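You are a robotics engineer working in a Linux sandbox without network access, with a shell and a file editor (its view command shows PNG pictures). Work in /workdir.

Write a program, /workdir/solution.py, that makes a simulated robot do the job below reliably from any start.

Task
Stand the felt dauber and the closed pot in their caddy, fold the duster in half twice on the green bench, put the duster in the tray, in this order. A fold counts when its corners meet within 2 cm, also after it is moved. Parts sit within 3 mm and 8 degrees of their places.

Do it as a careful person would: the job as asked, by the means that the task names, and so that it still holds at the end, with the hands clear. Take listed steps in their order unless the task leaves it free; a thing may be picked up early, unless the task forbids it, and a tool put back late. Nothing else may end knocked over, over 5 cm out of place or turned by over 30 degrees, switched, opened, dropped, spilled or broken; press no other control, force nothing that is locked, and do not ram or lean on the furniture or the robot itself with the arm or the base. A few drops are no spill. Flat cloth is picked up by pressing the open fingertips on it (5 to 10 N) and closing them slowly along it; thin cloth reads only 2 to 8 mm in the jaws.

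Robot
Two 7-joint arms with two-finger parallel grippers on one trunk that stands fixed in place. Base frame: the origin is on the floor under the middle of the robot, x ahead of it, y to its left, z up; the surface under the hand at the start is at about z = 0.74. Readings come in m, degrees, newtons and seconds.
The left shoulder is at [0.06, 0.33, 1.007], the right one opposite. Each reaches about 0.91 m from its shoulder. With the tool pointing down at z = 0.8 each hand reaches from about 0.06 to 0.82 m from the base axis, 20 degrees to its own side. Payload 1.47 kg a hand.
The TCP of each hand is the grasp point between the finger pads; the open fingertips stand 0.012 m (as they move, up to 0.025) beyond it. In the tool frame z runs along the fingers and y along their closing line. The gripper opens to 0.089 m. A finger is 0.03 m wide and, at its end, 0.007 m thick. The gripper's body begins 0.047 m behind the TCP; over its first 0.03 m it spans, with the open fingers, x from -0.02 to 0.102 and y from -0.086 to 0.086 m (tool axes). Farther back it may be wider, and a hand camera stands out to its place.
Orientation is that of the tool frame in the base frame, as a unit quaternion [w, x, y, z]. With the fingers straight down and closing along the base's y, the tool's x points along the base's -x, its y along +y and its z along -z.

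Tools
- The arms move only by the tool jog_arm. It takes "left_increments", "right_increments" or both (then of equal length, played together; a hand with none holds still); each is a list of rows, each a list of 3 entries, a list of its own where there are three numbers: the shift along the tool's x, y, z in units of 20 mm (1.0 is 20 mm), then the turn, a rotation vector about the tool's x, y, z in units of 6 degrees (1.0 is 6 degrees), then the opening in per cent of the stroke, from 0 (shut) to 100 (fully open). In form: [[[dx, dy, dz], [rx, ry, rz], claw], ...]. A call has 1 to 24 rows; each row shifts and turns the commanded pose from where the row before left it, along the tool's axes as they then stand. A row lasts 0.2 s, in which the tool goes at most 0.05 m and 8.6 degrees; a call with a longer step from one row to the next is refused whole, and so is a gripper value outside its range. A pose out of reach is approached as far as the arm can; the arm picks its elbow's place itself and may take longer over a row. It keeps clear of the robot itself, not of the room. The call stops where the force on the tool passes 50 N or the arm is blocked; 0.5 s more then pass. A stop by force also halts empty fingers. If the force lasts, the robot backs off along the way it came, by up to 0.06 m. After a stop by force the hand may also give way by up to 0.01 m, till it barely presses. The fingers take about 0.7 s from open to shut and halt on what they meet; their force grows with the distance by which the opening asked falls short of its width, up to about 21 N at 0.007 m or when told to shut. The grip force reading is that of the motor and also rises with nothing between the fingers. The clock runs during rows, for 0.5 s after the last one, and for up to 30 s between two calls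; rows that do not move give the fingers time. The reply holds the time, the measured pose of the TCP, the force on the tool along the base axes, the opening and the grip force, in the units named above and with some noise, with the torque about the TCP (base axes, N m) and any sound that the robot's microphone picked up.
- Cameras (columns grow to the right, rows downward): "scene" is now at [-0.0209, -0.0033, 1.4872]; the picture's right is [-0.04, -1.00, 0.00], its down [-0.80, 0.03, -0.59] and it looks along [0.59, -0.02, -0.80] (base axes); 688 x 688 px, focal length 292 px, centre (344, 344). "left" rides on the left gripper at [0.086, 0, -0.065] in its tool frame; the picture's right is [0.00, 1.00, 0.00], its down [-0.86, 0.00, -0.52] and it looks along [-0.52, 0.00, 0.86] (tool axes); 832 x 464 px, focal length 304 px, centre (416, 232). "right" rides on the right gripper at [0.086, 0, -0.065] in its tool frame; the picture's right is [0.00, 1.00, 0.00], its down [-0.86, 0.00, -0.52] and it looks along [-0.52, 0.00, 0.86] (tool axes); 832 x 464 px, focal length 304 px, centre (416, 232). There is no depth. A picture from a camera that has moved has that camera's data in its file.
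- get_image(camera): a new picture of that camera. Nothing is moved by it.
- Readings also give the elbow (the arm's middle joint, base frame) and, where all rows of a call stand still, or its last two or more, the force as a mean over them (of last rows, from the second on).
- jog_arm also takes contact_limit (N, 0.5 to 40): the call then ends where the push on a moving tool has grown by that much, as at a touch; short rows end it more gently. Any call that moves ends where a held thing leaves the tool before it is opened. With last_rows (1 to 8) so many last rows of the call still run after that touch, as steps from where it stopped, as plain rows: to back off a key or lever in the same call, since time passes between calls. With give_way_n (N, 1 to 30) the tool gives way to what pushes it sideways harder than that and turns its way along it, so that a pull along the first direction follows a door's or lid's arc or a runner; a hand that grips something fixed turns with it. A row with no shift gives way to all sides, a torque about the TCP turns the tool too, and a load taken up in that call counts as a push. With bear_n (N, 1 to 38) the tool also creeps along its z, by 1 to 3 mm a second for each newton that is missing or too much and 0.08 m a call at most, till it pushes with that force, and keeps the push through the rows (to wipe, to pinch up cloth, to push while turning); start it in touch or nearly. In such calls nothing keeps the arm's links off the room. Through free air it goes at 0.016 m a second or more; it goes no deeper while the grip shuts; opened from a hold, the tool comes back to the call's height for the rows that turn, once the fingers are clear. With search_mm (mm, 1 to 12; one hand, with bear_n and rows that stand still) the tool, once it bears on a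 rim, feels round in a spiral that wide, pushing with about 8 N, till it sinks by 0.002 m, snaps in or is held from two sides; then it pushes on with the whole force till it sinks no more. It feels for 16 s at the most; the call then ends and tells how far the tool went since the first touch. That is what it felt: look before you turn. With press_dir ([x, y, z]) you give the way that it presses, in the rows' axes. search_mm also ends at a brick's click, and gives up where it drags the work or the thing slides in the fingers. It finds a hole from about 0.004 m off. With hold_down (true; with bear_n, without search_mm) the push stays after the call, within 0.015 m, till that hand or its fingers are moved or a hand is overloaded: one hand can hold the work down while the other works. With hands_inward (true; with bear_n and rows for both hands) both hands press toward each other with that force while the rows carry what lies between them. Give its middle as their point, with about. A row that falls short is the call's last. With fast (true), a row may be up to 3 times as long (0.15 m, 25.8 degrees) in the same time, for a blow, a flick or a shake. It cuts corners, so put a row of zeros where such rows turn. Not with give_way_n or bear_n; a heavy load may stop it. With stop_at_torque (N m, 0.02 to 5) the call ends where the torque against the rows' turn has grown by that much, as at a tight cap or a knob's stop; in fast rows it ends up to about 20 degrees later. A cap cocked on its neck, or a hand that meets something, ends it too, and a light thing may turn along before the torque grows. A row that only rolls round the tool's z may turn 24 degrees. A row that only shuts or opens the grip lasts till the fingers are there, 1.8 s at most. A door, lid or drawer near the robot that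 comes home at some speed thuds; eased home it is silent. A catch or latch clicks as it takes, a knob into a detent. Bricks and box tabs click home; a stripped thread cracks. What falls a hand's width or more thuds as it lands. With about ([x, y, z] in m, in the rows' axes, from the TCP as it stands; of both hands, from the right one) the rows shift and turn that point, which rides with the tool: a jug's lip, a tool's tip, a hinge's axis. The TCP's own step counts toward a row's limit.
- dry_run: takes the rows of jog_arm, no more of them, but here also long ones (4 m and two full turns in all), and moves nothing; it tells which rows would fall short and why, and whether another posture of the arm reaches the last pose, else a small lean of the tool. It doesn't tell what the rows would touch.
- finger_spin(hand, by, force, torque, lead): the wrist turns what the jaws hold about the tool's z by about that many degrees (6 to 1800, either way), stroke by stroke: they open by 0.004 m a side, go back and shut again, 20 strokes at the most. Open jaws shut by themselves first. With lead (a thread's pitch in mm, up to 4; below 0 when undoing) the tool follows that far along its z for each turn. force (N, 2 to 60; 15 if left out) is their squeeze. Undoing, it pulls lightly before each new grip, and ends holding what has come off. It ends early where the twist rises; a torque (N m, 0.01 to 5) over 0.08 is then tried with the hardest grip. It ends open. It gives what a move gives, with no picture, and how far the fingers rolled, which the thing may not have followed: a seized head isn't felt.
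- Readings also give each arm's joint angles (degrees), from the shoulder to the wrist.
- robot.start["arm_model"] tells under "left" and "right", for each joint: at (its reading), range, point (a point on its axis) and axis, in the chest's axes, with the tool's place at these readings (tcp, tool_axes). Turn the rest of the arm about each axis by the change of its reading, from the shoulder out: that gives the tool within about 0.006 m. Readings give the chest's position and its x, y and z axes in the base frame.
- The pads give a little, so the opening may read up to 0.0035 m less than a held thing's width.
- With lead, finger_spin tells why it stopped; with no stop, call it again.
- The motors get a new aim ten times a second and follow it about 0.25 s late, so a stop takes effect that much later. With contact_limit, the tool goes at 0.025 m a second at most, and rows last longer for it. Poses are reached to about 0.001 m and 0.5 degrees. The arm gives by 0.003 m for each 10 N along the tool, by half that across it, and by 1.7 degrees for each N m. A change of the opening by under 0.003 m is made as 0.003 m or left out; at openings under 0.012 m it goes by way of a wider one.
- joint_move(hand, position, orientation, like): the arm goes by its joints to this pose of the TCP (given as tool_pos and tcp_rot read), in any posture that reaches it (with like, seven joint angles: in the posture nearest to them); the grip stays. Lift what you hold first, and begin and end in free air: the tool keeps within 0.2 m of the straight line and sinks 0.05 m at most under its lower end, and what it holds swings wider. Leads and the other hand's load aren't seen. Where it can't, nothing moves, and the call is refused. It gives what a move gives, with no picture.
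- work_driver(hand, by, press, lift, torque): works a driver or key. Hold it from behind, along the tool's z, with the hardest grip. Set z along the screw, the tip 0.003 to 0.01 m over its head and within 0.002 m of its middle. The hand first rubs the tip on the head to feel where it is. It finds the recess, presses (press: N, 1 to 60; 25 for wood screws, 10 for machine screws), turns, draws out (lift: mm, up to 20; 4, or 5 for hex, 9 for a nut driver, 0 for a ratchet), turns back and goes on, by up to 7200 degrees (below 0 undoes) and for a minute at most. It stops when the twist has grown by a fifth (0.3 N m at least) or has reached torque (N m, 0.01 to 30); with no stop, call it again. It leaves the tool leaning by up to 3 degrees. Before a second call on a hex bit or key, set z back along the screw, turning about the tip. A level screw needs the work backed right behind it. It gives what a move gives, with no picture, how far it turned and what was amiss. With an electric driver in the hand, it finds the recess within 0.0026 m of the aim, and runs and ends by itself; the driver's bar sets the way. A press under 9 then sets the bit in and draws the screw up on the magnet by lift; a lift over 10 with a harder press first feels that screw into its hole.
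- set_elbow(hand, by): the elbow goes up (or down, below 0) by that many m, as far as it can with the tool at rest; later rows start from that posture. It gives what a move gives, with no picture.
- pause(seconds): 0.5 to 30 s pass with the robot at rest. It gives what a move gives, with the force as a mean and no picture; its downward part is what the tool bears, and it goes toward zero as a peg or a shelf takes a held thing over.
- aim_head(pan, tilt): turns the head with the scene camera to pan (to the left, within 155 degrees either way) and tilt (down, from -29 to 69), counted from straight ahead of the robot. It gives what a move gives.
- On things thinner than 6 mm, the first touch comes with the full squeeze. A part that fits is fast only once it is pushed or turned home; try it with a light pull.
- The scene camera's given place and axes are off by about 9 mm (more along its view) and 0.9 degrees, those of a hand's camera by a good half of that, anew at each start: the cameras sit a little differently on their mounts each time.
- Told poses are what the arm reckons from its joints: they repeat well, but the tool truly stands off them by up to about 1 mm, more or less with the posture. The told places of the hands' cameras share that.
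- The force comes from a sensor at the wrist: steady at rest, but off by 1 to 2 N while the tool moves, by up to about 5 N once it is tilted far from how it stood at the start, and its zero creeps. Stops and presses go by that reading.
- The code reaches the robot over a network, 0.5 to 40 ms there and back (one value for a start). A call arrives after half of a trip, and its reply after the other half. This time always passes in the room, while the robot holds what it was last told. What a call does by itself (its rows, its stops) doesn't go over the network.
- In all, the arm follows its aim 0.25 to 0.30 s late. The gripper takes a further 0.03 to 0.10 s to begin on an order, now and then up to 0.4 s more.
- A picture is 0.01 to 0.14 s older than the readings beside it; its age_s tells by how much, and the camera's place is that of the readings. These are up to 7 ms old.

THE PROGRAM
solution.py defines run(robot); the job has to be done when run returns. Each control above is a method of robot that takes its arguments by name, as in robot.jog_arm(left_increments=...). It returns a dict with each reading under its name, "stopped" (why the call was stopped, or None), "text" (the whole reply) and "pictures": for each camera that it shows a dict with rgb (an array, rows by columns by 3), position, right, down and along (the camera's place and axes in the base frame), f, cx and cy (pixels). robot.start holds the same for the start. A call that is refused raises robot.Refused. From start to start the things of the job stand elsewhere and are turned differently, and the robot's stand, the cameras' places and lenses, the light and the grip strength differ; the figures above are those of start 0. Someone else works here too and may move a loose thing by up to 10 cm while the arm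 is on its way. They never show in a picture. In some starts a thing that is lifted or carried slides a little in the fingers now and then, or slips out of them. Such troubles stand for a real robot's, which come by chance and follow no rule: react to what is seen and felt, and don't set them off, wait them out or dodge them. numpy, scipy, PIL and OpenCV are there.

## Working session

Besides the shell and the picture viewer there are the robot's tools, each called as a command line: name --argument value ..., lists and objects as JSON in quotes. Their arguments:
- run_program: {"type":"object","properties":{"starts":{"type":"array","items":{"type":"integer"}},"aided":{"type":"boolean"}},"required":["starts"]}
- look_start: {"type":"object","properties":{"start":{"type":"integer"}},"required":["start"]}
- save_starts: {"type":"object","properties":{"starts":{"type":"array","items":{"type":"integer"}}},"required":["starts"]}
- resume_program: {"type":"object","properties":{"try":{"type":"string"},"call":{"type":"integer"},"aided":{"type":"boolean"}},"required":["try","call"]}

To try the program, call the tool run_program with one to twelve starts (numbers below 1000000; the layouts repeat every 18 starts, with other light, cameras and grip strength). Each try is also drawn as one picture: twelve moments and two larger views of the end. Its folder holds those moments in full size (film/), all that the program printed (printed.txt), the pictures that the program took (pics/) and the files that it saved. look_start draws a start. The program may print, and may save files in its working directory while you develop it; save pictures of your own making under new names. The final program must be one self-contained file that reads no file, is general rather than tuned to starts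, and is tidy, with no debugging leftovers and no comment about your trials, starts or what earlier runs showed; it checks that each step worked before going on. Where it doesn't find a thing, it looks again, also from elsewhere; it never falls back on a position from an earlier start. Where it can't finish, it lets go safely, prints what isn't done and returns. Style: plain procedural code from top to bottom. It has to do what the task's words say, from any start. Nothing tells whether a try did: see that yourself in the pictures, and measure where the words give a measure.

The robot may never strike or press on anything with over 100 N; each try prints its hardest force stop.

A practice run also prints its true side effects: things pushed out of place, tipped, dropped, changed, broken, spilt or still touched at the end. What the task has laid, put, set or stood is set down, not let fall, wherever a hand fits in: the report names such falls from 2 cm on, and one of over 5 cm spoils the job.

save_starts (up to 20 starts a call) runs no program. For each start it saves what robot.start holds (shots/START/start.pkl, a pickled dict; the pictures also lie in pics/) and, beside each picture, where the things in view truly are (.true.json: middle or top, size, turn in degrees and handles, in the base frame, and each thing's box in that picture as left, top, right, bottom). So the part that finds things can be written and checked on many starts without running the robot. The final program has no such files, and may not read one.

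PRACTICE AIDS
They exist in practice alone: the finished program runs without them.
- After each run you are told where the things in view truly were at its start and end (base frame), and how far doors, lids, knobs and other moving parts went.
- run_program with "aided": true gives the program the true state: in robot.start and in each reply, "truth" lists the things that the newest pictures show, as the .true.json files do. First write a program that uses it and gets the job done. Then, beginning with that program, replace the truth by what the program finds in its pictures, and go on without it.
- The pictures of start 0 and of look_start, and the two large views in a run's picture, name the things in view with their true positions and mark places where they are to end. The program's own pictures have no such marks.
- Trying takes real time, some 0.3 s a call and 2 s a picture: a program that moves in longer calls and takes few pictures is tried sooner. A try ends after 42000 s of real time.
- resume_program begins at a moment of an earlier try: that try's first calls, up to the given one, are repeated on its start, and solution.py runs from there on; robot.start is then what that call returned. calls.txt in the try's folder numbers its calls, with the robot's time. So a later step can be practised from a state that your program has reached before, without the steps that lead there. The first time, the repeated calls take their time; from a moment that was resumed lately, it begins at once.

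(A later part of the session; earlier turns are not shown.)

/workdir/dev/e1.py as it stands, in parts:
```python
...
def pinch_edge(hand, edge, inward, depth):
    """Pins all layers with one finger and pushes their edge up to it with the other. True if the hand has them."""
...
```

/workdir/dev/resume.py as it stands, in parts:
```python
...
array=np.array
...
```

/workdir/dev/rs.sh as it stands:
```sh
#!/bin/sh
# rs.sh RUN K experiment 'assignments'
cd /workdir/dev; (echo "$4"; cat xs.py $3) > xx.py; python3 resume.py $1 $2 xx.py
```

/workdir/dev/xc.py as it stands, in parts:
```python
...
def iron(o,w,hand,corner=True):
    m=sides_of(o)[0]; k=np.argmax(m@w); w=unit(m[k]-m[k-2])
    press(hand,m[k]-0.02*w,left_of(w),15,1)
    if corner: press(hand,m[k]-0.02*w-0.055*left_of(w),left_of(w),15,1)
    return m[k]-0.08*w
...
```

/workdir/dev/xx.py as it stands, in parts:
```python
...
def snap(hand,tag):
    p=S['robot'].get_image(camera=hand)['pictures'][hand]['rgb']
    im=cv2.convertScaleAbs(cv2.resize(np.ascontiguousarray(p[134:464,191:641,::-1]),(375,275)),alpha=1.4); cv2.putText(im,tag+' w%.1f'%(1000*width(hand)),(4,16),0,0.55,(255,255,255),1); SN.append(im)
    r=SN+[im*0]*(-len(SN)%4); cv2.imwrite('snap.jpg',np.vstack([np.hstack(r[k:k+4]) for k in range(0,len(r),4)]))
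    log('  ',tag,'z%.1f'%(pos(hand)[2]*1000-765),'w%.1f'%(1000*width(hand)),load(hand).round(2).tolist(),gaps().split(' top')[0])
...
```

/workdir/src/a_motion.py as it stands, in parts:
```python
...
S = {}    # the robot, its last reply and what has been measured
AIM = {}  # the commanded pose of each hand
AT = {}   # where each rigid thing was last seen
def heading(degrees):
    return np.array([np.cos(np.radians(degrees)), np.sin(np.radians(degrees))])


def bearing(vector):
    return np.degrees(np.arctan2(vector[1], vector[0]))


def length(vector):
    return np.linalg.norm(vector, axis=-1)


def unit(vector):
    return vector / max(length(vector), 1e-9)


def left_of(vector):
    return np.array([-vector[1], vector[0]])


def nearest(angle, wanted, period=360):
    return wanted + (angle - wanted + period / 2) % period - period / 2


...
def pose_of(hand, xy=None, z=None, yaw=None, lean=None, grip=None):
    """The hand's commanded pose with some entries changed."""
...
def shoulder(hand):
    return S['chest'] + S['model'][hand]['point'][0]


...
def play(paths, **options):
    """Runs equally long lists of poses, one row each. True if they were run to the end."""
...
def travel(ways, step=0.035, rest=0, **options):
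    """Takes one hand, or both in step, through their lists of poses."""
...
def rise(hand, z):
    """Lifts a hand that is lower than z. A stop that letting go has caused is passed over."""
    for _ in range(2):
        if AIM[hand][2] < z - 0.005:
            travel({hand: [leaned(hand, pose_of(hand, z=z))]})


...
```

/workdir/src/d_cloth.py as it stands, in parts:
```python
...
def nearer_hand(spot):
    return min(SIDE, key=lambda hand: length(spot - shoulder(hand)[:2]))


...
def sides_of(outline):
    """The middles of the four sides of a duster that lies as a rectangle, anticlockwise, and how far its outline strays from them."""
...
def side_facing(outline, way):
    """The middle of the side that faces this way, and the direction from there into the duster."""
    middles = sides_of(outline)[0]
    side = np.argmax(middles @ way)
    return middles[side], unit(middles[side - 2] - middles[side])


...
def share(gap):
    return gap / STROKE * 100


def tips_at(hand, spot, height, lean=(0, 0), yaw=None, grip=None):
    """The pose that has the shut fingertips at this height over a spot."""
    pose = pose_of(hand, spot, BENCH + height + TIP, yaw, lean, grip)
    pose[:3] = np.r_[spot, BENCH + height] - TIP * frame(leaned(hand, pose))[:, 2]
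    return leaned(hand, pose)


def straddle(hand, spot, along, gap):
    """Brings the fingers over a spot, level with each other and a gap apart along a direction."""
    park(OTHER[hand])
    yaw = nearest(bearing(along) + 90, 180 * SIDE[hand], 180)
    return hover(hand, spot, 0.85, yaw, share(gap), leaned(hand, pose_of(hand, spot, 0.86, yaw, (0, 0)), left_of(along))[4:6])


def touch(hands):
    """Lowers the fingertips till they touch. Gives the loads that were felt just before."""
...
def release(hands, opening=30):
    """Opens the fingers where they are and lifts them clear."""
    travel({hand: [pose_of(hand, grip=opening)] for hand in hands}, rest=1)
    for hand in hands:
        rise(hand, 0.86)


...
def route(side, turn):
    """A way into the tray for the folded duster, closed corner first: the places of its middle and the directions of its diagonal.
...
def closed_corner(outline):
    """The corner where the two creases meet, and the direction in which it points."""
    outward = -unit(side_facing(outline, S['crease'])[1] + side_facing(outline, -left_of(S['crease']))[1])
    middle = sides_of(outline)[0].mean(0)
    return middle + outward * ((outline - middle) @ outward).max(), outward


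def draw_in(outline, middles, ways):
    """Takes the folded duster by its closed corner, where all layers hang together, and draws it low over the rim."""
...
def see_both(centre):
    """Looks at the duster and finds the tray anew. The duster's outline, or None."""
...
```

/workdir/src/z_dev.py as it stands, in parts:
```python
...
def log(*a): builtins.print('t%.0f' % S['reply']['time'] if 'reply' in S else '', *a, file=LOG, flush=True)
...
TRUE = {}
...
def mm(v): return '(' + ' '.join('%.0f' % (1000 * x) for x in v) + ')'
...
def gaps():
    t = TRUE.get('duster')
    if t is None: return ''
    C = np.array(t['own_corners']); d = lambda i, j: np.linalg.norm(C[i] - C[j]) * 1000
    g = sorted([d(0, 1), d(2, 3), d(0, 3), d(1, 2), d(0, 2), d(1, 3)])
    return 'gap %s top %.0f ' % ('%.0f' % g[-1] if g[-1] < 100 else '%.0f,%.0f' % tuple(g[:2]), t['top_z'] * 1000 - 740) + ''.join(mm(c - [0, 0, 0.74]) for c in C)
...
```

View /workdir/dev/v.jpg

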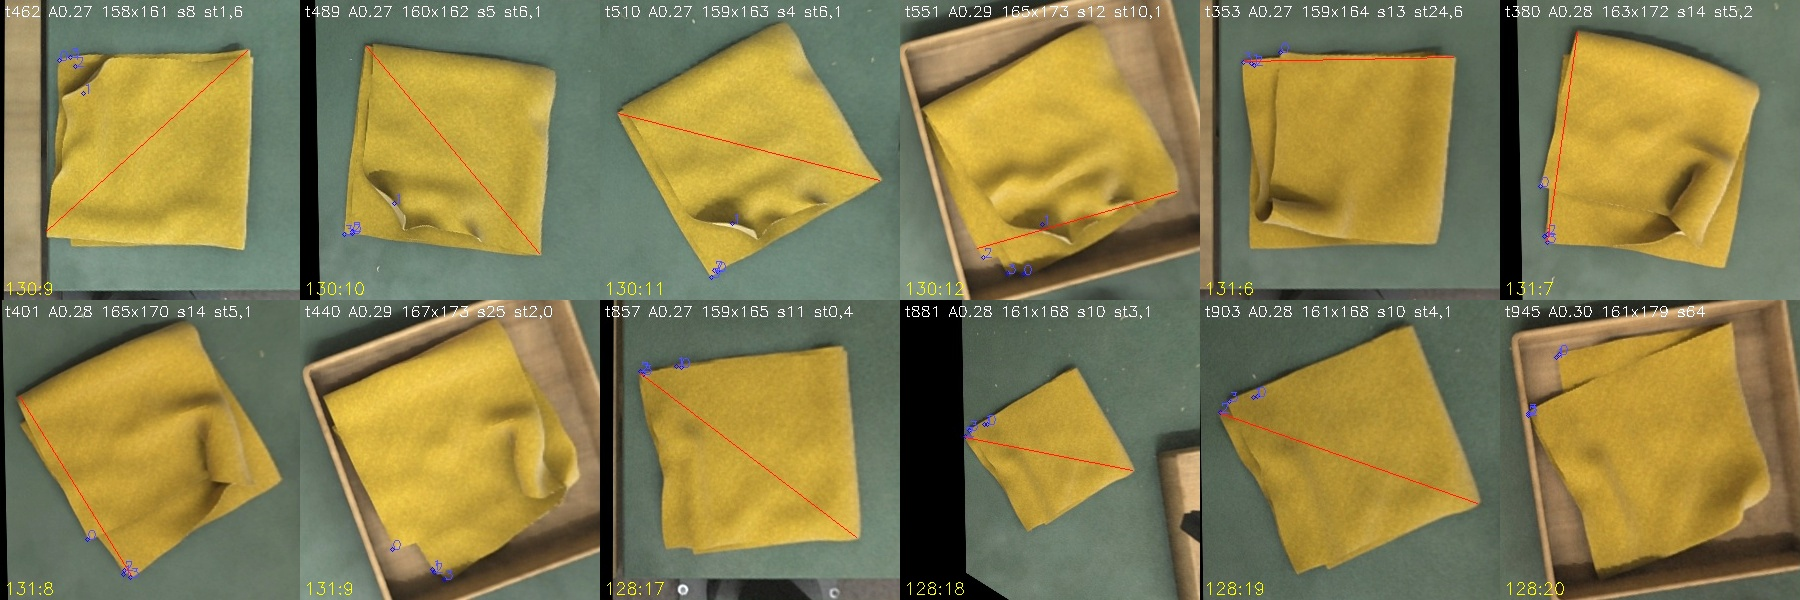

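```bash
cd /workdir/dev; cat xs.py | head -30; cat > x41.py <<'E'
def shove(spot, shift, gap=0.04, force=5):
    hand='right'
    straddle(hand, spot, left_of(unit(spot-shoulder(hand)[:2])), gap)
    touch([hand])
    travel({hand:[AIM[hand]]*2+[pose_of(hand,AIM[hand][:2]+shift)]},0.008,bear_n=force)
    rise(hand,0.82); log('shove',gaps())
def experiment():
    o=see_both(S['patch']+[0.1,0])
    plan = min(((side, turn) for turn in range(0, 81, 4) for side in (-1, 1)), key=toil)
    draw_in(o,*route(*plan)); o=see_both(AT['tray'][:2])
    for k in range(3):
        c,out=closed_corner(o); m=sides_of(o)[0].mean(0); log('off',mm(m-AT['tray'][:2]),mm(out))
        shove(m-0.05*out, AT['tray'][:2]+0.018*out-m); o=see_both(AT['tray'][:2])
        c,out=closed_corner(o); m=sides_of(o)[0].mean(0)
        shove(m+0.04*out*(k!=1), AT['tray'][:2]-0.012*out-m); o=see_both(AT['tray'][:2])
E
sh rs.sh 118_start126 8 x41.py ""
```

```text
SN=[]
def snap(hand,tag):
    p=S['robot'].get_image(camera=hand)['pictures'][hand]['rgb']
    im=cv2.convertScaleAbs(cv2.resize(np.ascontiguousarray(p[134:464,191:641,::-1]),(375,275)),alpha=1.4); cv2.putText(im,tag+' w%.1f'%(1000*width(hand)),(4,16),0,0.55,(255,255,255),1); SN.append(im)
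    r=SN+[im*0]*(-len(SN)%4); cv2.imwrite('snap.jpg',np.vstack([np.hstack(r[k:k+4]) for k in range(0,len(r),4)]))
    log('  ',tag,'z%.1f'%(pos(hand)[2]*1000-765),'w%.1f'%(1000*width(hand)),load(hand).round(2).tolist(),gaps().split(' top')[0])
['242 438.1 s get_image\n']
```

resume_program --try "118_start126" --call 242 --aided true

```text
start 126: the program ran to its end; ended at 580 s after 91 calls; force stops 0; side effects: none; picture: runs/119_start126/film.png
truly, at the start (base frame, m): caddy middle [0.496, -0.263, 0.748], turned -86.0 degrees; turned pot middle [0.501, -0.103, 0.759], turned -87.0 degrees; turned lid middle [0.41, -0.083, 0.756], turned -51.0 degrees; felt dauber middle [0.403, -0.231, 0.767], turned -127.0 degrees; duster middle [0.547, 0.089, 0.759], its own corners [[0.579, 0.126, 0.743], [0.646, 0.093, 0.761], [0.447, 0.03, 0.741], [0.511, 0.157, 0.744]], 25% lying open; green bench top [0.69, -0.37, 0.74], turned 180.0 degrees; tray top [0.69, -0.236, 0.745], turned -115.0 degrees; maple pillar middle [0.462, -0.423, 0.822], turned -90.0 degrees; maple pillar middle [0.462, -0.471, 0.822], turned -90.0 degrees; red candle middle [0.408, -0.423, 0.78], turned -90.0 degrees; red candle middle [0.408, -0.471, 0.78], turned -90.0 degrees; maple pillar middle [0.462, -0.519, 0.822], turned -90.0 degrees; red candle middle [0.408, -0.519, 0.78], turned -90.0 degrees; pillar rack middle [0.435, -0.495, 0.752], turned -90.0 degrees; maple pillar middle [0.462, -0.567, 0.822], turned -90.0 degrees
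truly, at the end (base frame, m): caddy middle [0.497, -0.263, 0.748], turned -87.0 degrees; turned pot middle [0.495, -0.234, 0.763], turned -87.0 degrees; turned lid middle [0.496, -0.234, 0.79], turned -52.0 degrees; felt dauber middle [0.5, -0.306, 0.771], turned -126.0 degrees; duster middle [0.689, -0.222, 0.748], its own corners [[0.646, -0.139, 0.752], [0.655, -0.115, 0.746], [0.653, -0.124, 0.75], [0.65, -0.128, 0.751]], 28% lying open; green bench top [0.69, -0.37, 0.74], turned 180.0 degrees; tray top [0.69, -0.236, 0.745], turned -115.0 degrees; tray middle [0.69, -0.236, 0.755], turned -115.0 degrees; postal carton back bottom flap middle [0.441, 0.6, 0.751], turned to 0.0 degrees (shut 90.0, open 0.0); postal carton back wall middle [0.53, 0.6, 0.751], turned to 178.0 degrees (shut 90.0, open 0.0); maple pillar middle [0.462, -0.423, 0.822], turned -90.0 degrees; vane wheel middle [0.628, -0.48, 0.763], turned -90.0 degrees; red tape gun middle [0.554, 0.4, 0.769], turned 0.0 degrees; postal carton back top flap middle [0.619, 0.6, 0.751], turned to 0.0 degrees (shut 90.0, open 0.0); postal carton front bottom flap middle [0.441, 0.75, 0.742], turned to 0.0 degrees (shut 90.0, open 0.0); maple pillar middle [0.462, -0.471, 0.822], turned -90.0 degrees
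truly, parts that move: postal carton right bottom flap turns from 90 (shut) to 0 (open) degrees: -0 at the start, -0 to -0 on the way, -0 at the end; postal carton back bottom flap turns from 90 (shut) to 0 (open) degrees: 0 at the start, 0 to 0 on the way, 0 at the end; postal carton right wall turns from 90 (shut) to 0 (open) degrees: 2 at the start, 2 to 2 on the way, 2 at the end; postal carton back wall turns from 90 (shut) to 0 (open) degrees: 178 at the start, 178 to 178 on the way, 178 at the end; postal carton back top flap turns from 90 (shut) to 0 (open) degrees: 0 at the start, 0 to 0 on the way, 0 at the end; postal carton front bottom flap turns from 90 (shut) to 0 (open) degrees: 0 at the start, 0 to 0 on the way, 0 at the end; postal carton left bottom flap turns from 90 (shut) to 0 (open) degrees: 0 at the start, 0 to 0 on the way, 0 at the end; postal carton left wall turns from 90 (shut) to 0 (open) degrees: 2 at the start, 2 to 2 on the way, 2 at the end
```

```bash
cd /workdir/dev; R=$(ls -d ../runs/* | tail -1); echo $R; grep -v "find tray" $R/log.txt | cut -c1-150; cp $R/dbg.jpg v.jpg
```

```text
../runs/119_start126
t440 T A0.27 159x162 s5 st0,2 gap 14 top 17 (541 126 10)(550 132 1)(546 135 4)(547 137 5)
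t462  pinch_edge True d50 w2.9>2.9 gap 15
t474 DRAW_IN  
t479 T A0.28 161x169 s9 st1,14 gap 27 top 22 (643 -155 13)(652 -131 6)(649 -140 11)(647 -144 12)
t479 off (-4 -5) (345 -939)
t490 shove gap 26 top 22 (652 -164 11)(662 -140 6)(660 -149 10)(657 -153 11)
t495 T A0.28 160x169 s10 st1,14 gap 26 top 22 (652 -164 11)(662 -140 6)(660 -149 10)(657 -153 11)
t507 shove gap 25 top 22 (645 -139 12)(654 -116 6)(651 -125 10)(649 -128 11)
t512 T A0.28 162x169 s11 st1,14 gap 25 top 22 (645 -139 12)(654 -116 6)(651 -125 10)(649 -128 11)
t512 off (-3 10) (336 -942)
t524 shove gap 26 top 23 (654 -164 12)(663 -140 6)(660 -149 10)(658 -153 11)
t529 T A0.28 161x169 s8 st0,14 gap 26 top 23 (654 -164 12)(663 -140 6)(660 -149 10)(658 -153 11)
t541 shove gap 26 top 22 (645 -140 12)(654 -116 6)(652 -125 10)(649 -129 11)
t546 T A0.28 161x169 s11 st1,14 gap 26 top 22 (645 -140 12)(654 -116 6)(652 -125 10)(649 -129 11)
t546 off (-3 9) (329 -944)
t557 shove gap 26 top 23 (654 -163 11)(663 -139 6)(660 -148 10)(658 -152 11)
t563 T A0.28 161x169 s9 st2,0 gap 26 top 23 (654 -163 11)(663 -139 6)(660 -148 10)(658 -152 11)
t574 shove gap 26 top 23 (646 -139 12)(655 -115 6)(653 -124 10)(650 -128 11)
t580 T A0.28 161x169 s10 st1,14 gap 26 top 23 (646 -139 12)(655 -115 6)(653 -124 10)(650 -128 11)
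```

View /workdir/dev/v.jpg

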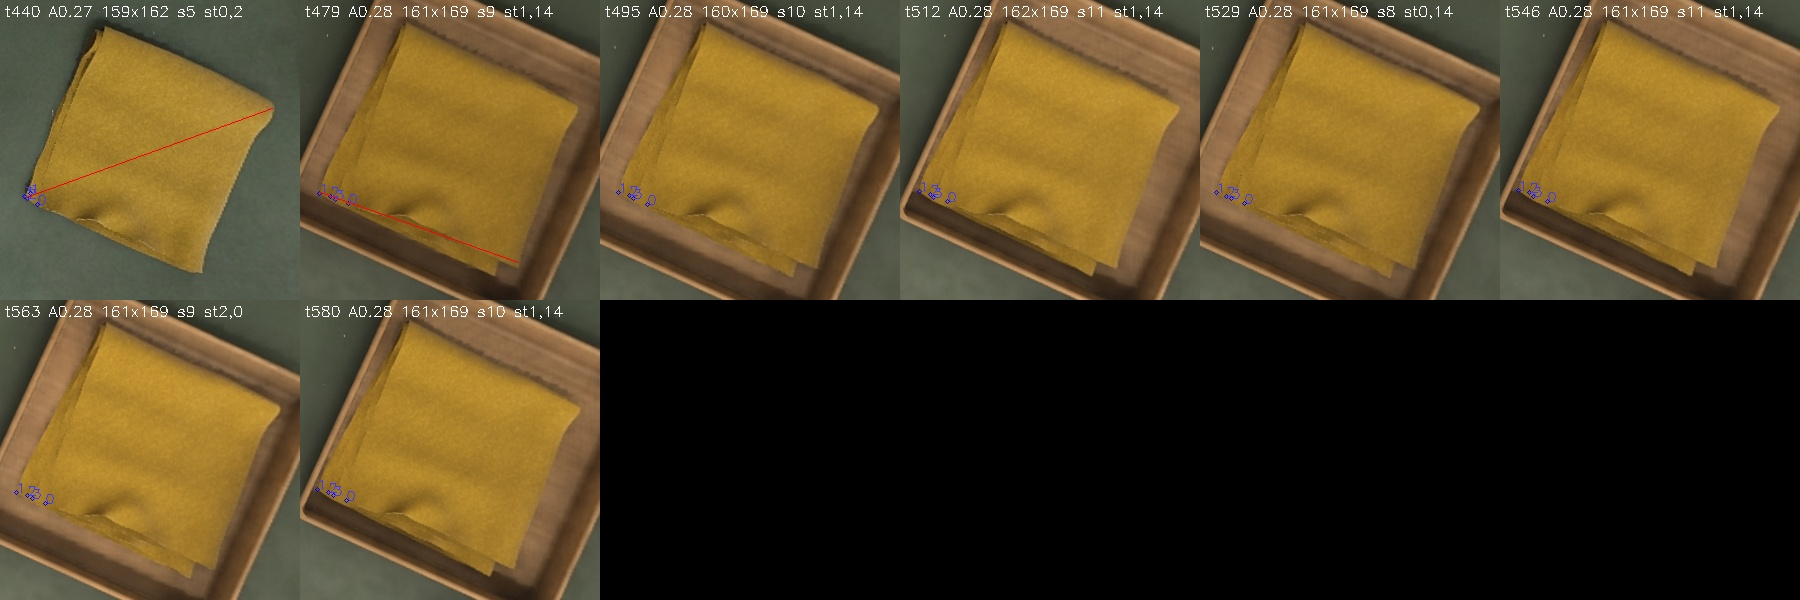

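```bash
cd /workdir/dev; cat > x42.py <<'E'
def shove(spot, shift, along, gap=0.06, force=5):
    hand='right'
    straddle(hand, spot, along, gap)
    touch([hand])
    travel({hand:[AIM[hand]]*2+[pose_of(hand,AIM[hand][:2]+shift)]},0.006,bear_n=force)
    rise(hand,0.82); log('shove',gaps())
def experiment():
    o=see_both(S['patch']+[0.1,0])
    plan = min(((side, turn) for turn in range(0, 81, 4) for side in (-1, 1)), key=toil)
    draw_in(o,*route(*plan)); o=see_both(AT['tray'][:2])
    T=AT['tray'][:2]; c2=heading(nearest(AT['tray'][3],bearing(S['crease']),90)); c1=-left_of(c2)
    for d,extra in ((c1,0.002),(-c1,0.008),(c1,0.006),(-c2,0.008),(c1,0.002)):
        m=sides_of(o)[0].mean(0); near=o[(o-m)@c2>0.03] if abs(d@c1)>0.9 else o
        room=0.1-((near-T)@d).max(); log('room',room)
        shove(m+0.055*c2, (room+extra)*d, c1); o=see_both(T)
E
sh rs.sh 118_start126 8 x42.py ""
```

```text
['242 438.1 s get_image\n']
```

resume_program --try "118_start126" --call 242 --aided true

```text
start 126: the program ran to its end; ended at 573 s after 79 calls; force stops 0; side effects: none; picture: runs/120_start126/film.png
truly, at the start (base frame, m): caddy middle [0.496, -0.263, 0.748], turned -86.0 degrees; turned pot middle [0.501, -0.103, 0.759], turned -87.0 degrees; turned lid middle [0.41, -0.083, 0.756], turned -51.0 degrees; felt dauber middle [0.403, -0.231, 0.767], turned -127.0 degrees; duster middle [0.547, 0.089, 0.759], its own corners [[0.579, 0.126, 0.743], [0.646, 0.093, 0.761], [0.447, 0.03, 0.741], [0.511, 0.157, 0.744]], 25% lying open; green bench top [0.69, -0.37, 0.74], turned 180.0 degrees; tray top [0.69, -0.236, 0.745], turned -115.0 degrees; maple pillar middle [0.462, -0.423, 0.822], turned -90.0 degrees; maple pillar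 middle [0.462, -0.471, 0.822], turned -90.0 degrees; red candle middle [0.408, -0.423, 0.78], turned -90.0 degrees; red candle middle [0.408, -0.471, 0.78], turned -90.0 degrees; maple pillar middle [0.462, -0.519, 0.822], turned -90.0 degrees; red candle middle [0.408, -0.519, 0.78], turned -90.0 degrees; pillar rack middle [0.435, -0.495, 0.752], turned -90.0 degrees; maple pillar middle [0.462, -0.567, 0.822], turned -90.0 degrees
truly, at the end (base frame, m): caddy middle [0.497, -0.263, 0.748], turned -87.0 degrees; turned pot middle [0.495, -0.234, 0.763], turned -87.0 degrees; turned lid middle [0.496, -0.234, 0.79], turned -52.0 degrees; felt dauber middle [0.5, -0.306, 0.771], turned -126.0 degrees; duster middle [0.669, -0.237, 0.748], its own corners [[0.621, -0.16, 0.752], [0.63, -0.133, 0.746], [0.627, -0.14, 0.752], [0.622, -0.148, 0.752]], 27% lying open; green bench top [0.69, -0.37, 0.74], turned 180.0 degrees; tray top [0.69, -0.236, 0.745], turned -115.0 degrees; tray middle [0.69, -0.236, 0.755], turned -115.0 degrees; postal carton back bottom flap middle [0.441, 0.6, 0.751], turned to 0.0 degrees (shut 90.0, open 0.0); postal carton back wall middle [0.53, 0.6, 0.751], turned to 178.0 degrees (shut 90.0, open 0.0); maple pillar middle [0.462, -0.423, 0.822], turned -90.0 degrees; vane wheel middle [0.628, -0.48, 0.763], turned -90.0 degrees; red tape gun middle [0.554, 0.4, 0.769], turned 0.0 degrees; postal carton back top flap middle [0.619, 0.6, 0.751], turned to 0.0 degrees (shut 90.0, open 0.0); postal carton front bottom flap middle [0.441, 0.75, 0.742], turned to 0.0 degrees (shut 90.0, open 0.0); maple pillar middle [0.462, -0.471, 0.822], turned -90.0 degrees
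truly, parts that move: postal carton back bottom flap turns from 90 (shut) to 0 (open) degrees: 0 at the start, 0 to 0 on the way, 0 at the end; postal carton back wall turns from 90 (shut) to 0 (open) degrees: 178 at the start, 178 to 178 on the way, 178 at the end; postal carton back top flap turns from 90 (shut) to 0 (open) degrees: 0 at the start, 0 to 0 on the way, 0 at the end; postal carton front bottom flap turns from 90 (shut) to 0 (open) degrees: 0 at the start, 0 to 0 on the way, 0 at the end; postal carton left bottom flap turns from 90 (shut) to 0 (open) degrees: 0 at the start, 0 to 0 on the way, 0 at the end; postal carton left wall turns from 90 (shut) to 0 (open) degrees: 2 at the start, 2 to 2 on the way, 2 at the end; postal carton left top flap turns from 90 (shut) to 0 (open) degrees: 0 at the start, 0 to 0 on the way, 0 at the end
```

```bash
cd /workdir/dev; R=$(ls -d ../runs/* | tail -1); echo $R; grep -v -E "find tray|shove" $R/log.txt | cut -c1-150; cp $R/dbg.jpg v.jpg
```

```text
../runs/120_start126
t440 T A0.27 159x162 s5 st1,2 gap 14 top 17 (541 126 10)(550 132 1)(546 135 4)(547 137 5)
t462  pinch_edge True d50 w2.9>2.9 gap 14
t475 DRAW_IN  
t481 T A0.29 162x173 s17 st1,17 gap 32 top 24 (637 -155 12)(645 -125 6)(642 -132 12)(639 -142 11)
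t481 room 0.010909839944446845
t498 T A0.29 162x174 s14 st2,17 gap 32 top 20 (635 -164 12)(644 -134 6)(640 -142 12)(637 -151 11)
t498 room 0.025879116867665558
t517 T A0.29 163x171 s9 st2,16 gap 30 top 20 (642 -147 12)(650 -119 6)(646 -126 12)(643 -135 12)
t517 room 0.029293547824416427
t537 T A0.28 161x172 s8 st4,16 gap 29 top 20 (639 -168 12)(648 -141 6)(644 -147 12)(641 -157 12)
t537 room 0.018187406661022684
t555 T A0.28 159x172 s8 st19,16 gap 29 top 20 (620 -158 12)(630 -131 6)(627 -137 12)(622 -146 12)
t555 room 0.004420657310245227
t573 T A0.28 160x172 s7 st16,16 gap 29 top 20 (621 -160 12)(630 -133 6)(627 -140 12)(622 -148 12)
```

View /workdir/dev/v.jpg

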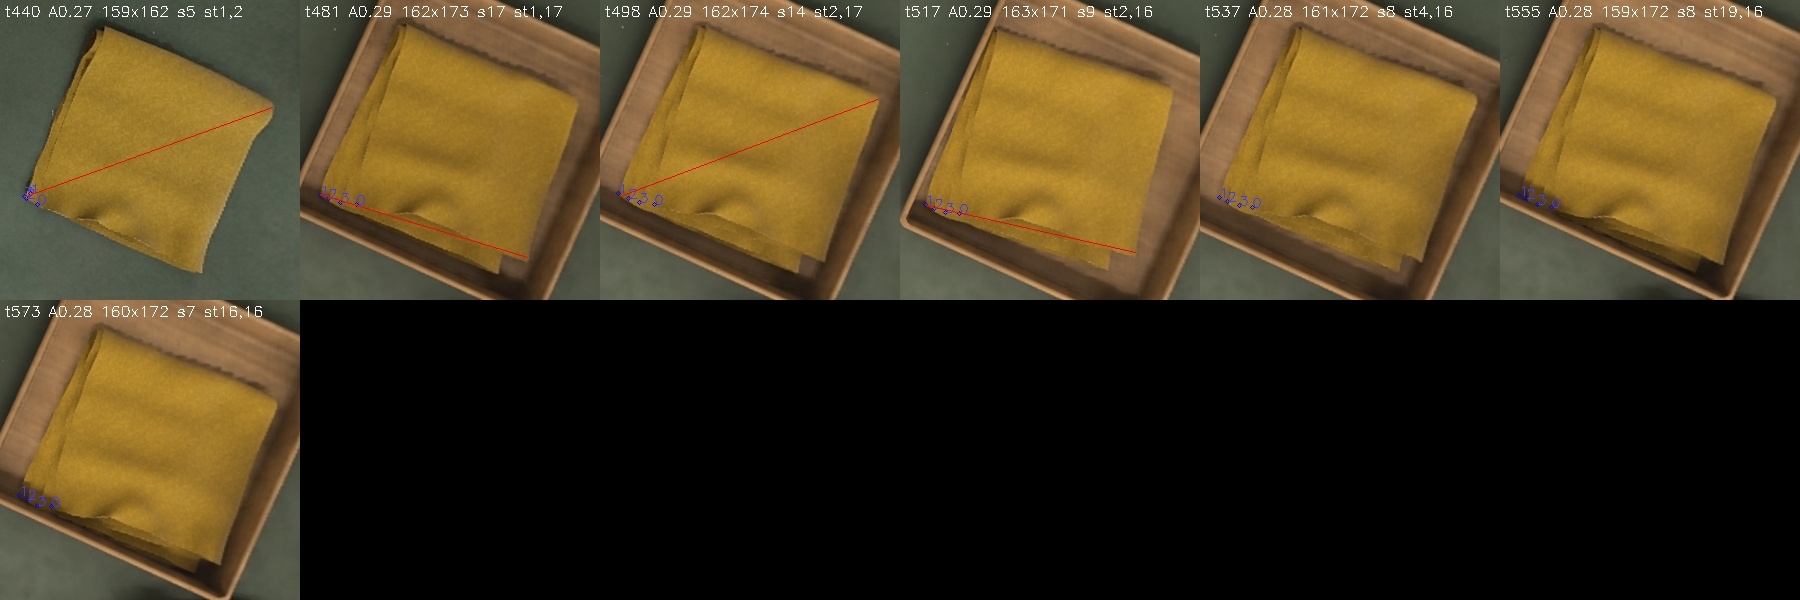

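```bash
cd /workdir/dev; cat > x43.py <<'E'
def rel(tag):
    C=np.array(TRUE['duster']['own_corners']); c2=S['c2']; c1=-left_of(c2); o=S.setdefault('order',np.argsort(C[:,2])); C=C[o]
    log(tag,'g%.0f'%(1000*max(length(a-b) for a in C for b in C)),' '.join('(%.0f %.0f z%.0f)'%(1000*(c-C[0])[:2]@c1,1000*(c-C[0])[:2]@c2,1000*c[2]-740) for c in C))
def experiment():
    o=see_both(S['patch']+[0.1,0])
    plan = min(((side, turn) for turn in range(0, 81, 4) for side in (-1, 1)), key=toil)
    middles,ways=route(*plan); S['c2']=-side_facing(o,S['crease'])[1]; rel('start')
    corner, outward = closed_corner(o)
    pinch_edge('right', corner, -outward, DEPTH); rel('grip')
    fading = np.linspace(1, 0, len(ways))
    spots = middles + (0.118-DEPTH) * ways
    spots += fading[:, None] * (AIM['right'][:2] - spots[0])
    yaws = AIM['right'][3] + nearest(bearing(ways.T) - bearing(outward), 0)
    yaws += fading * (AIM['right'][3] - yaws[0])
    heights = np.interp(length(spots - spots[-1]), [0, 0.04, 0.1], H)
    travel({'right': [tips_at('right', spots[0], 0.02)]},0.015)
    for k,(spot, height, yaw) in enumerate(zip(spots, heights, yaws)):
        travel({'right': [tips_at('right', spot, height, yaw=yaw)]}, STEP); rel('w%d'%k)
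        if k%2==0: snap('right','w%d'%k)
    for s, height in ((0.008, 0.022), (0.01, 0.036), (0.035, 0.045)):
        travel({'right': [tips_at('right', spots[-1] + s * ways[-1], height, grip=40)]}, 0.015, rest=2)
    release(['right'], 40); rel('end'); see_both(AT['tray'][:2])
E
sh rs.sh 118_start126 8 x43.py "DEPTH=0.05;H=[0.022,0.045,0.06];STEP=0.015"
```

```text
['242 438.1 s get_image\n']
```

resume_program --try "118_start126" --call 242 --aided true

```text
start 126: the program ran to its end; ended at 484 s after 38 calls; force stops 0; side effects: none; picture: runs/121_start126/film.png
truly, at the start (base frame, m): caddy middle [0.496, -0.263, 0.748], turned -86.0 degrees; turned pot middle [0.501, -0.103, 0.759], turned -87.0 degrees; turned lid middle [0.41, -0.083, 0.756], turned -51.0 degrees; felt dauber middle [0.403, -0.231, 0.767], turned -127.0 degrees; duster middle [0.547, 0.089, 0.759], its own corners [[0.579, 0.126, 0.743], [0.646, 0.093, 0.761], [0.447, 0.03, 0.741], [0.511, 0.157, 0.744]], 25% lying open; green bench top [0.69, -0.37, 0.74], turned 180.0 degrees; tray top [0.69, -0.236, 0.745], turned -115.0 degrees; maple pillar middle [0.462, -0.423, 0.822], turned -90.0 degrees; maple pillar middle [0.462, -0.471, 0.822], turned -90.0 degrees; red candle middle [0.408, -0.423, 0.78], turned -90.0 degrees; red candle middle [0.408, -0.471, 0.78], turned -90.0 degrees; maple pillar middle [0.462, -0.519, 0.822], turned -90.0 degrees; red candle middle [0.408, -0.519, 0.78], turned -90.0 degrees; pillar rack middle [0.435, -0.495, 0.752], turned -90.0 degrees; maple pillar middle [0.462, -0.567, 0.822], turned -90.0 degrees
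truly, at the end (base frame, m): caddy middle [0.497, -0.263, 0.748], turned -87.0 degrees; turned pot middle [0.495, -0.234, 0.763], turned -87.0 degrees; turned lid middle [0.496, -0.234, 0.79], turned -52.0 degrees; felt dauber middle [0.5, -0.306, 0.771], turned -126.0 degrees; duster middle [0.688, -0.23, 0.748], its own corners [[0.644, -0.152, 0.753], [0.657, -0.122, 0.746], [0.653, -0.128, 0.752], [0.647, -0.139, 0.752]], 27% lying open; green bench top [0.69, -0.37, 0.74], turned 180.0 degrees; tray top [0.69, -0.236, 0.745], turned -115.0 degrees; tray middle [0.69, -0.236, 0.755], turned -115.0 degrees; postal carton back bottom flap middle [0.441, 0.6, 0.751], turned to 0.0 degrees (shut 90.0, open 0.0); postal carton back wall middle [0.53, 0.6, 0.751], turned to 178.0 degrees (shut 90.0, open 0.0); maple pillar middle [0.462, -0.423, 0.822], turned -90.0 degrees; vane wheel middle [0.628, -0.48, 0.763], turned -90.0 degrees; red tape gun middle [0.554, 0.4, 0.769], turned 0.0 degrees; postal carton back top flap middle [0.619, 0.6, 0.751], turned to 0.0 degrees (shut 90.0, open 0.0); postal carton front bottom flap middle [0.441, 0.75, 0.742], turned to 0.0 degrees (shut 90.0, open 0.0); maple pillar middle [0.462, -0.471, 0.822], turned -90.0 degrees
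truly, parts that move: postal carton back bottom flap turns from 90 (shut) to 0 (open) degrees: 0 at the start, 0 to 0 on the way, 0 at the end; postal carton back wall turns from 90 (shut) to 0 (open) degrees: 178 at the start, 178 to 178 on the way, 178 at the end; postal carton back top flap turns from 90 (shut) to 0 (open) degrees: 0 at the start, 0 to 0 on the way, 0 at the end; postal carton front bottom flap turns from 90 (shut) to 0 (open) degrees: 0 at the start, 0 to 0 on the way, 0 at the end; postal carton left bottom flap turns from 90 (shut) to 0 (open) degrees: 0 at the start, 0 to 0 on the way, 0 at the end; postal carton left wall turns from 90 (shut) to 0 (open) degrees: 2 at the start, 2 to 2 on the way, 2 at the end; postal carton left top flap turns from 90 (shut) to 0 (open) degrees: 0 at the start, 0 to 0 on the way, 0 at the end
```

```bash
cd /workdir/dev; R=$(ls -d ../runs/* | tail -1); echo $R; grep -E " g[0-9]" $R/log.txt | cut -c1-150; cp $R/snap.jpg v.jpg
```

```text
../runs/121_start126
t440 start g14 (0 0 z1) (-1 -5 z4) (-3 -5 z5) (9 -6 z10)
t461 grip g14 (0 0 z1) (-1 -4 z4) (-4 -4 z5) (10 -4 z10)
t464 w0 g14 (0 0 z1) (-1 -4 z5) (-3 -3 z6) (11 -2 z10)
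t465 w1 g14 (0 0 z1) (-1 -4 z5) (-3 -3 z5) (11 -2 z9)
t466 w2 g14 (0 0 z1) (-1 -4 z5) (-2 -3 z5) (12 -1 z9)
t467 w3 g20 (0 0 z1) (-1 -4 z4) (4 -2 z5) (19 -0 z7)
t468 w4 g23 (0 0 z1) (1 -5 z2) (8 -3 z3) (23 -2 z5)
t470 w5 g28 (0 0 z1) (3 -3 z2) (12 -1 z4) (26 -1 z11)
t471 w6 g40 (0 0 z2) (-0 -7 z20) (11 -6 z25) (27 -4 z31)
t472 w7 g32 (0 0 z31) (9 1 z33) (20 -1 z29) (32 0 z25)
t473 w8 g36 (0 0 z7) (7 -0 z13) (20 -1 z13) (35 3 z14)
t479 end g33 (0 0 z6) (7 -1 z12) (20 -2 z12) (33 1 z13)
```

View /workdir/dev/v.jpg

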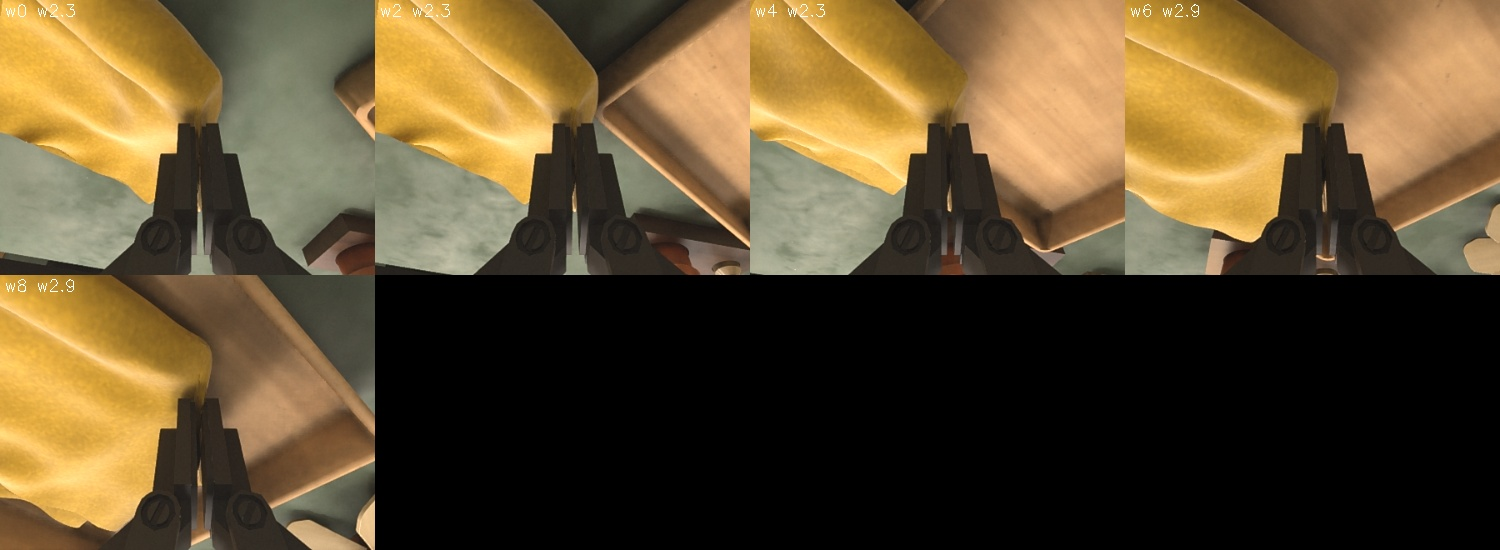

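```bash
cd /workdir/dev; sed -i "s/\[0, 0.04, 0.1\], H/[0, 0.04, 0.08, 0.12], H/; /snap(/d" x43.py; sh rs.sh 118_start126 8 x43.py "DEPTH=0.05;H=[0.022,0.055,0.09,0.115];STEP=0.015"
```

```text
['242 438.1 s get_image\n']
```

resume_program --try "118_start126" --call 242 --aided true

```text
start 126: the program ran to its end; ended at 486 s after 33 calls; force stops 0; side effects: none; picture: runs/122_start126/film.png
truly, at the start (base frame, m): caddy middle [0.496, -0.263, 0.748], turned -86.0 degrees; turned pot middle [0.501, -0.103, 0.759], turned -87.0 degrees; turned lid middle [0.41, -0.083, 0.756], turned -51.0 degrees; felt dauber middle [0.403, -0.231, 0.767], turned -127.0 degrees; duster middle [0.547, 0.089, 0.759], its own corners [[0.579, 0.126, 0.743], [0.646, 0.093, 0.761], [0.447, 0.03, 0.741], [0.511, 0.157, 0.744]], 25% lying open; green bench top [0.69, -0.37, 0.74], turned 180.0 degrees; tray top [0.69, -0.236, 0.745], turned -115.0 degrees; maple pillar middle [0.462, -0.423, 0.822], turned -90.0 degrees; maple pillar middle [0.462, -0.471, 0.822], turned -90.0 degrees; red candle middle [0.408, -0.423, 0.78], turned -90.0 degrees; red candle middle [0.408, -0.471, 0.78], turned -90.0 degrees; maple pillar middle [0.462, -0.519, 0.822], turned -90.0 degrees; red candle middle [0.408, -0.519, 0.78], turned -90.0 degrees; pillar rack middle [0.435, -0.495, 0.752], turned -90.0 degrees; maple pillar middle [0.462, -0.567, 0.822], turned -90.0 degrees
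truly, at the end (base frame, m): caddy middle [0.497, -0.263, 0.748], turned -87.0 degrees; turned pot middle [0.495, -0.234, 0.763], turned -87.0 degrees; turned lid middle [0.496, -0.234, 0.79], turned -52.0 degrees; felt dauber middle [0.5, -0.306, 0.771], turned -126.0 degrees; duster middle [0.69, -0.234, 0.749], its own corners [[0.643, -0.157, 0.754], [0.662, -0.125, 0.746], [0.659, -0.129, 0.751], [0.65, -0.147, 0.752]], 28% lying open; green bench top [0.69, -0.37, 0.74], turned 180.0 degrees; tray top [0.69, -0.236, 0.745], turned -115.0 degrees; tray middle [0.69, -0.236, 0.755], turned -115.0 degrees; postal carton back bottom flap middle [0.441, 0.6, 0.751], turned to 0.0 degrees (shut 90.0, open 0.0); postal carton back wall middle [0.53, 0.6, 0.751], turned to 178.0 degrees (shut 90.0, open 0.0); maple pillar middle [0.462, -0.423, 0.822], turned -90.0 degrees; vane wheel middle [0.628, -0.48, 0.763], turned -90.0 degrees; red tape gun middle [0.554, 0.4, 0.769], turned 0.0 degrees; postal carton back top flap middle [0.619, 0.6, 0.751], turned to 0.0 degrees (shut 90.0, open 0.0); postal carton front bottom flap middle [0.441, 0.75, 0.742], turned to 0.0 degrees (shut 90.0, open 0.0); maple pillar middle [0.462, -0.471, 0.822], turned -90.0 degrees
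truly, parts that move: postal carton back bottom flap turns from 90 (shut) to 0 (open) degrees: 0 at the start, 0 to 0 on the way, 0 at the end; postal carton back wall turns from 90 (shut) to 0 (open) degrees: 178 at the start, 178 to 178 on the way, 178 at the end; postal carton back top flap turns from 90 (shut) to 0 (open) degrees: 0 at the start, 0 to 0 on the way, 0 at the end; postal carton front bottom flap turns from 90 (shut) to 0 (open) degrees: 0 at the start, 0 to 0 on the way, 0 at the end; postal carton left bottom flap turns from 90 (shut) to 0 (open) degrees: 0 at the start, 0 to 0 on the way, 0 at the end; postal carton left wall turns from 90 (shut) to 0 (open) degrees: 2 at the start, 2 to 2 on the way, 2 at the end; postal carton left top flap turns from 90 (shut) to 0 (open) degrees: 0 at the start, 0 to 0 on the way, 0 at the end
```

```bash
cd /workdir/dev; R=$(ls -d ../runs/* | tail -1); grep -E " g[0-9]" $R/log.txt | cut -c6-150; sh rs.sh 118_start126 8 x43.py "DEPTH=0.05;H=[0.022,0.03,0.038,0.038];STEP=0.015"
```

```text
start g14 (0 0 z1) (-1 -5 z4) (-3 -5 z5) (9 -6 z10)
grip g15 (0 0 z1) (-0 -4 z4) (-3 -5 z5) (10 -5 z10)
w0 g18 (0 0 z1) (1 -4 z3) (4 -1 z4) (17 -2 z5)
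w1 g19 (0 0 z1) (-0 -4 z3) (5 -2 z5) (18 -4 z6)
w2 g19 (0 0 z1) (-1 -4 z4) (6 -2 z5) (18 -4 z6)
w3 g25 (0 0 z1) (-1 -4 z4) (12 -4 z6) (23 -5 z6)
w4 g24 (0 0 z1) (-1 -4 z3) (13 -6 z4) (21 -10 z5)
w5 g33 (0 0 z1) (-1 -5 z1) (16 -7 z8) (28 -10 z15)
w6 g40 (0 0 z17) (0 -3 z26) (20 -2 z35) (33 -2 z40)
w7 g34 (0 0 z23) (3 -2 z21) (20 -2 z12) (33 -4 z14)
w8 g40 (0 0 z6) (5 -2 z12) (25 -3 z12) (39 -4 z14)
end g38 (0 0 z6) (5 -1 z11) (25 -2 z12) (37 -4 z14)
['242 438.1 s get_image\n']
```

resume_program --try "118_start126" --call 242 --aided true

```text
start 126: the program ran to its end; ended at 488 s after 36 calls; force stops 0; side effects: py fan was pushed out of place; picture: runs/123_start126/film.png
truly, at the start (base frame, m): caddy middle [0.496, -0.263, 0.748], turned -86.0 degrees; turned pot middle [0.501, -0.103, 0.759], turned -87.0 degrees; turned lid middle [0.41, -0.083, 0.756], turned -51.0 degrees; felt dauber middle [0.403, -0.231, 0.767], turned -127.0 degrees; duster middle [0.547, 0.089, 0.759], its own corners [[0.579, 0.126, 0.743], [0.646, 0.093, 0.761], [0.447, 0.03, 0.741], [0.511, 0.157, 0.744]], 25% lying open; green bench top [0.69, -0.37, 0.74], turned 180.0 degrees; tray top [0.69, -0.236, 0.745], turned -115.0 degrees; maple pillar middle [0.462, -0.423, 0.822], turned -90.0 degrees; maple pillar middle [0.462, -0.471, 0.822], turned -90.0 degrees; red candle middle [0.408, -0.423, 0.78], turned -90.0 degrees; red candle middle [0.408, -0.471, 0.78], turned -90.0 degrees; maple pillar middle [0.462, -0.519, 0.822], turned -90.0 degrees; red candle middle [0.408, -0.519, 0.78], turned -90.0 degrees; pillar rack middle [0.435, -0.495, 0.752], turned -90.0 degrees; maple pillar middle [0.462, -0.567, 0.822], turned -90.0 degrees
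truly, at the end (base frame, m): caddy middle [0.497, -0.263, 0.748], turned -87.0 degrees; turned pot middle [0.495, -0.234, 0.763], turned -87.0 degrees; turned lid middle [0.496, -0.234, 0.79], turned -52.0 degrees; felt dauber middle [0.5, -0.306, 0.771], turned -126.0 degrees; duster middle [0.695, -0.243, 0.749], its own corners [[0.649, -0.163, 0.75], [0.657, -0.149, 0.741], [0.654, -0.147, 0.745], [0.654, -0.151, 0.746]], 25% lying open; green bench top [0.69, -0.37, 0.74], turned 180.0 degrees; tray top [0.731, -0.437, 0.745], turned -134.0 degrees; postal carton back bottom flap middle [0.441, 0.6, 0.751], turned to 0.0 degrees (shut 90.0, open 0.0); postal carton back wall middle [0.53, 0.6, 0.751], turned to 178.0 degrees (shut 90.0, open 0.0); maple pillar middle [0.462, -0.423, 0.822], turned -90.0 degrees; red tape gun middle [0.554, 0.4, 0.769], turned 0.0 degrees; postal carton back top flap middle [0.619, 0.6, 0.751], turned to 0.0 degrees (shut 90.0, open 0.0); postal carton front bottom flap middle [0.441, 0.75, 0.742], turned to 0.0 degrees (shut 90.0, open 0.0); maple pillar middle [0.462, -0.471, 0.822], turned -90.0 degrees; postal carton left bottom flap middle [0.445, 0.78, 0.748], turned to 0.0 degrees (shut 90.0, open 0.0); red candle middle [0.408, -0.423, 0.78], turned -90.0 degrees
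truly, parts that move: postal carton back bottom flap turns from 90 (shut) to 0 (open) degrees: 0 at the start, 0 to 0 on the way, 0 at the end; postal carton back wall turns from 90 (shut) to 0 (open) degrees: 178 at the start, 178 to 178 on the way, 178 at the end; postal carton back top flap turns from 90 (shut) to 0 (open) degrees: 0 at the start, 0 to 0 on the way, 0 at the end; postal carton front bottom flap turns from 90 (shut) to 0 (open) degrees: 0 at the start, 0 to 0 on the way, 0 at the end; postal carton left bottom flap turns from 90 (shut) to 0 (open) degrees: 0 at the start, 0 to 0 on the way, 0 at the end; postal carton left wall turns from 90 (shut) to 0 (open) degrees: 2 at the start, 2 to 2 on the way, 2 at the end; postal carton left top flap turns from 90 (shut) to 0 (open) degrees: 0 at the start, 0 to 0 on the way, 0 at the end
```

```bash
cd /workdir/dev; R=$(ls -d ../runs/* | tail -1); grep -E " g[0-9]" $R/log.txt | cut -c6-150
```

```text
start g14 (0 0 z1) (-1 -5 z4) (-3 -5 z5) (9 -6 z10)
grip g15 (0 0 z1) (-0 -4 z4) (-3 -5 z5) (10 -5 z10)
w0 g18 (0 0 z1) (-1 -4 z5) (2 -4 z6) (16 -3 z10)
w1 g20 (0 0 z1) (-0 -4 z5) (3 -3 z6) (17 -2 z10)
w2 g19 (0 0 z1) (-1 -5 z5) (3 -3 z6) (16 -2 z10)
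w3 g19 (0 0 z1) (-1 -4 z5) (3 -3 z6) (17 -1 z10)
w4 g18 (0 0 z1) (-1 -4 z5) (3 -3 z6) (16 -1 z10)
w5 g20 (0 0 z1) (-0 -4 z5) (3 -3 z6) (17 -2 z10)
w6 g19 (0 0 z1) (-1 -4 z5) (3 -3 z6) (17 -1 z10)
w7 g19 (0 0 z1) (-1 -4 z5) (3 -3 z6) (17 -1 z10)
w8 g19 (0 0 z1) (-1 -4 z5) (3 -3 z6) (17 -1 z10)
end g18 (0 0 z1) (-1 -4 z5) (3 -2 z6) (16 -1 z10)
```

```bash
cd /workdir/dev; python3 - <<'E'
s=open('x43.py').read()
s=s.replace("def experiment():","""def iron(o, crease, force):
    edge,inward=side_facing(o,crease)
    for aside in (-0.035,0.035):
        spot=edge+0.012*inward+aside*left_of(inward); hand=nearer_hand(edge)
        straddle(hand,spot,left_of(inward),0.004); touch([hand])
        play({hand:[AIM[hand]]*3+[pose_of(hand,grip=share(g)) for g in np.linspace(0.004,0.075,8)]},bear_n=force)
        rise(hand,0.8)
def experiment():""")
s=s.replace("    corner, outward =","    for c in CREASES(): iron(o,c,FORCE); rel('iron')\n    o=see_both(o.mean(0))\n    corner, outward =")
s=s.replace("rel('w%d'%k)","k%2 or rel('w%d'%k)")
open('x44.py','w').write(s)
E
sh rs.sh 118_start126 8 x44.py "DEPTH=0.05;H=[0.022,0.045,0.055,0.06];STEP=0.015;FORCE=12;CREASES=lambda:[S['crease'],-left_of(S['crease'])]"
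```

```text
['242 438.1 s get_image\n']
```

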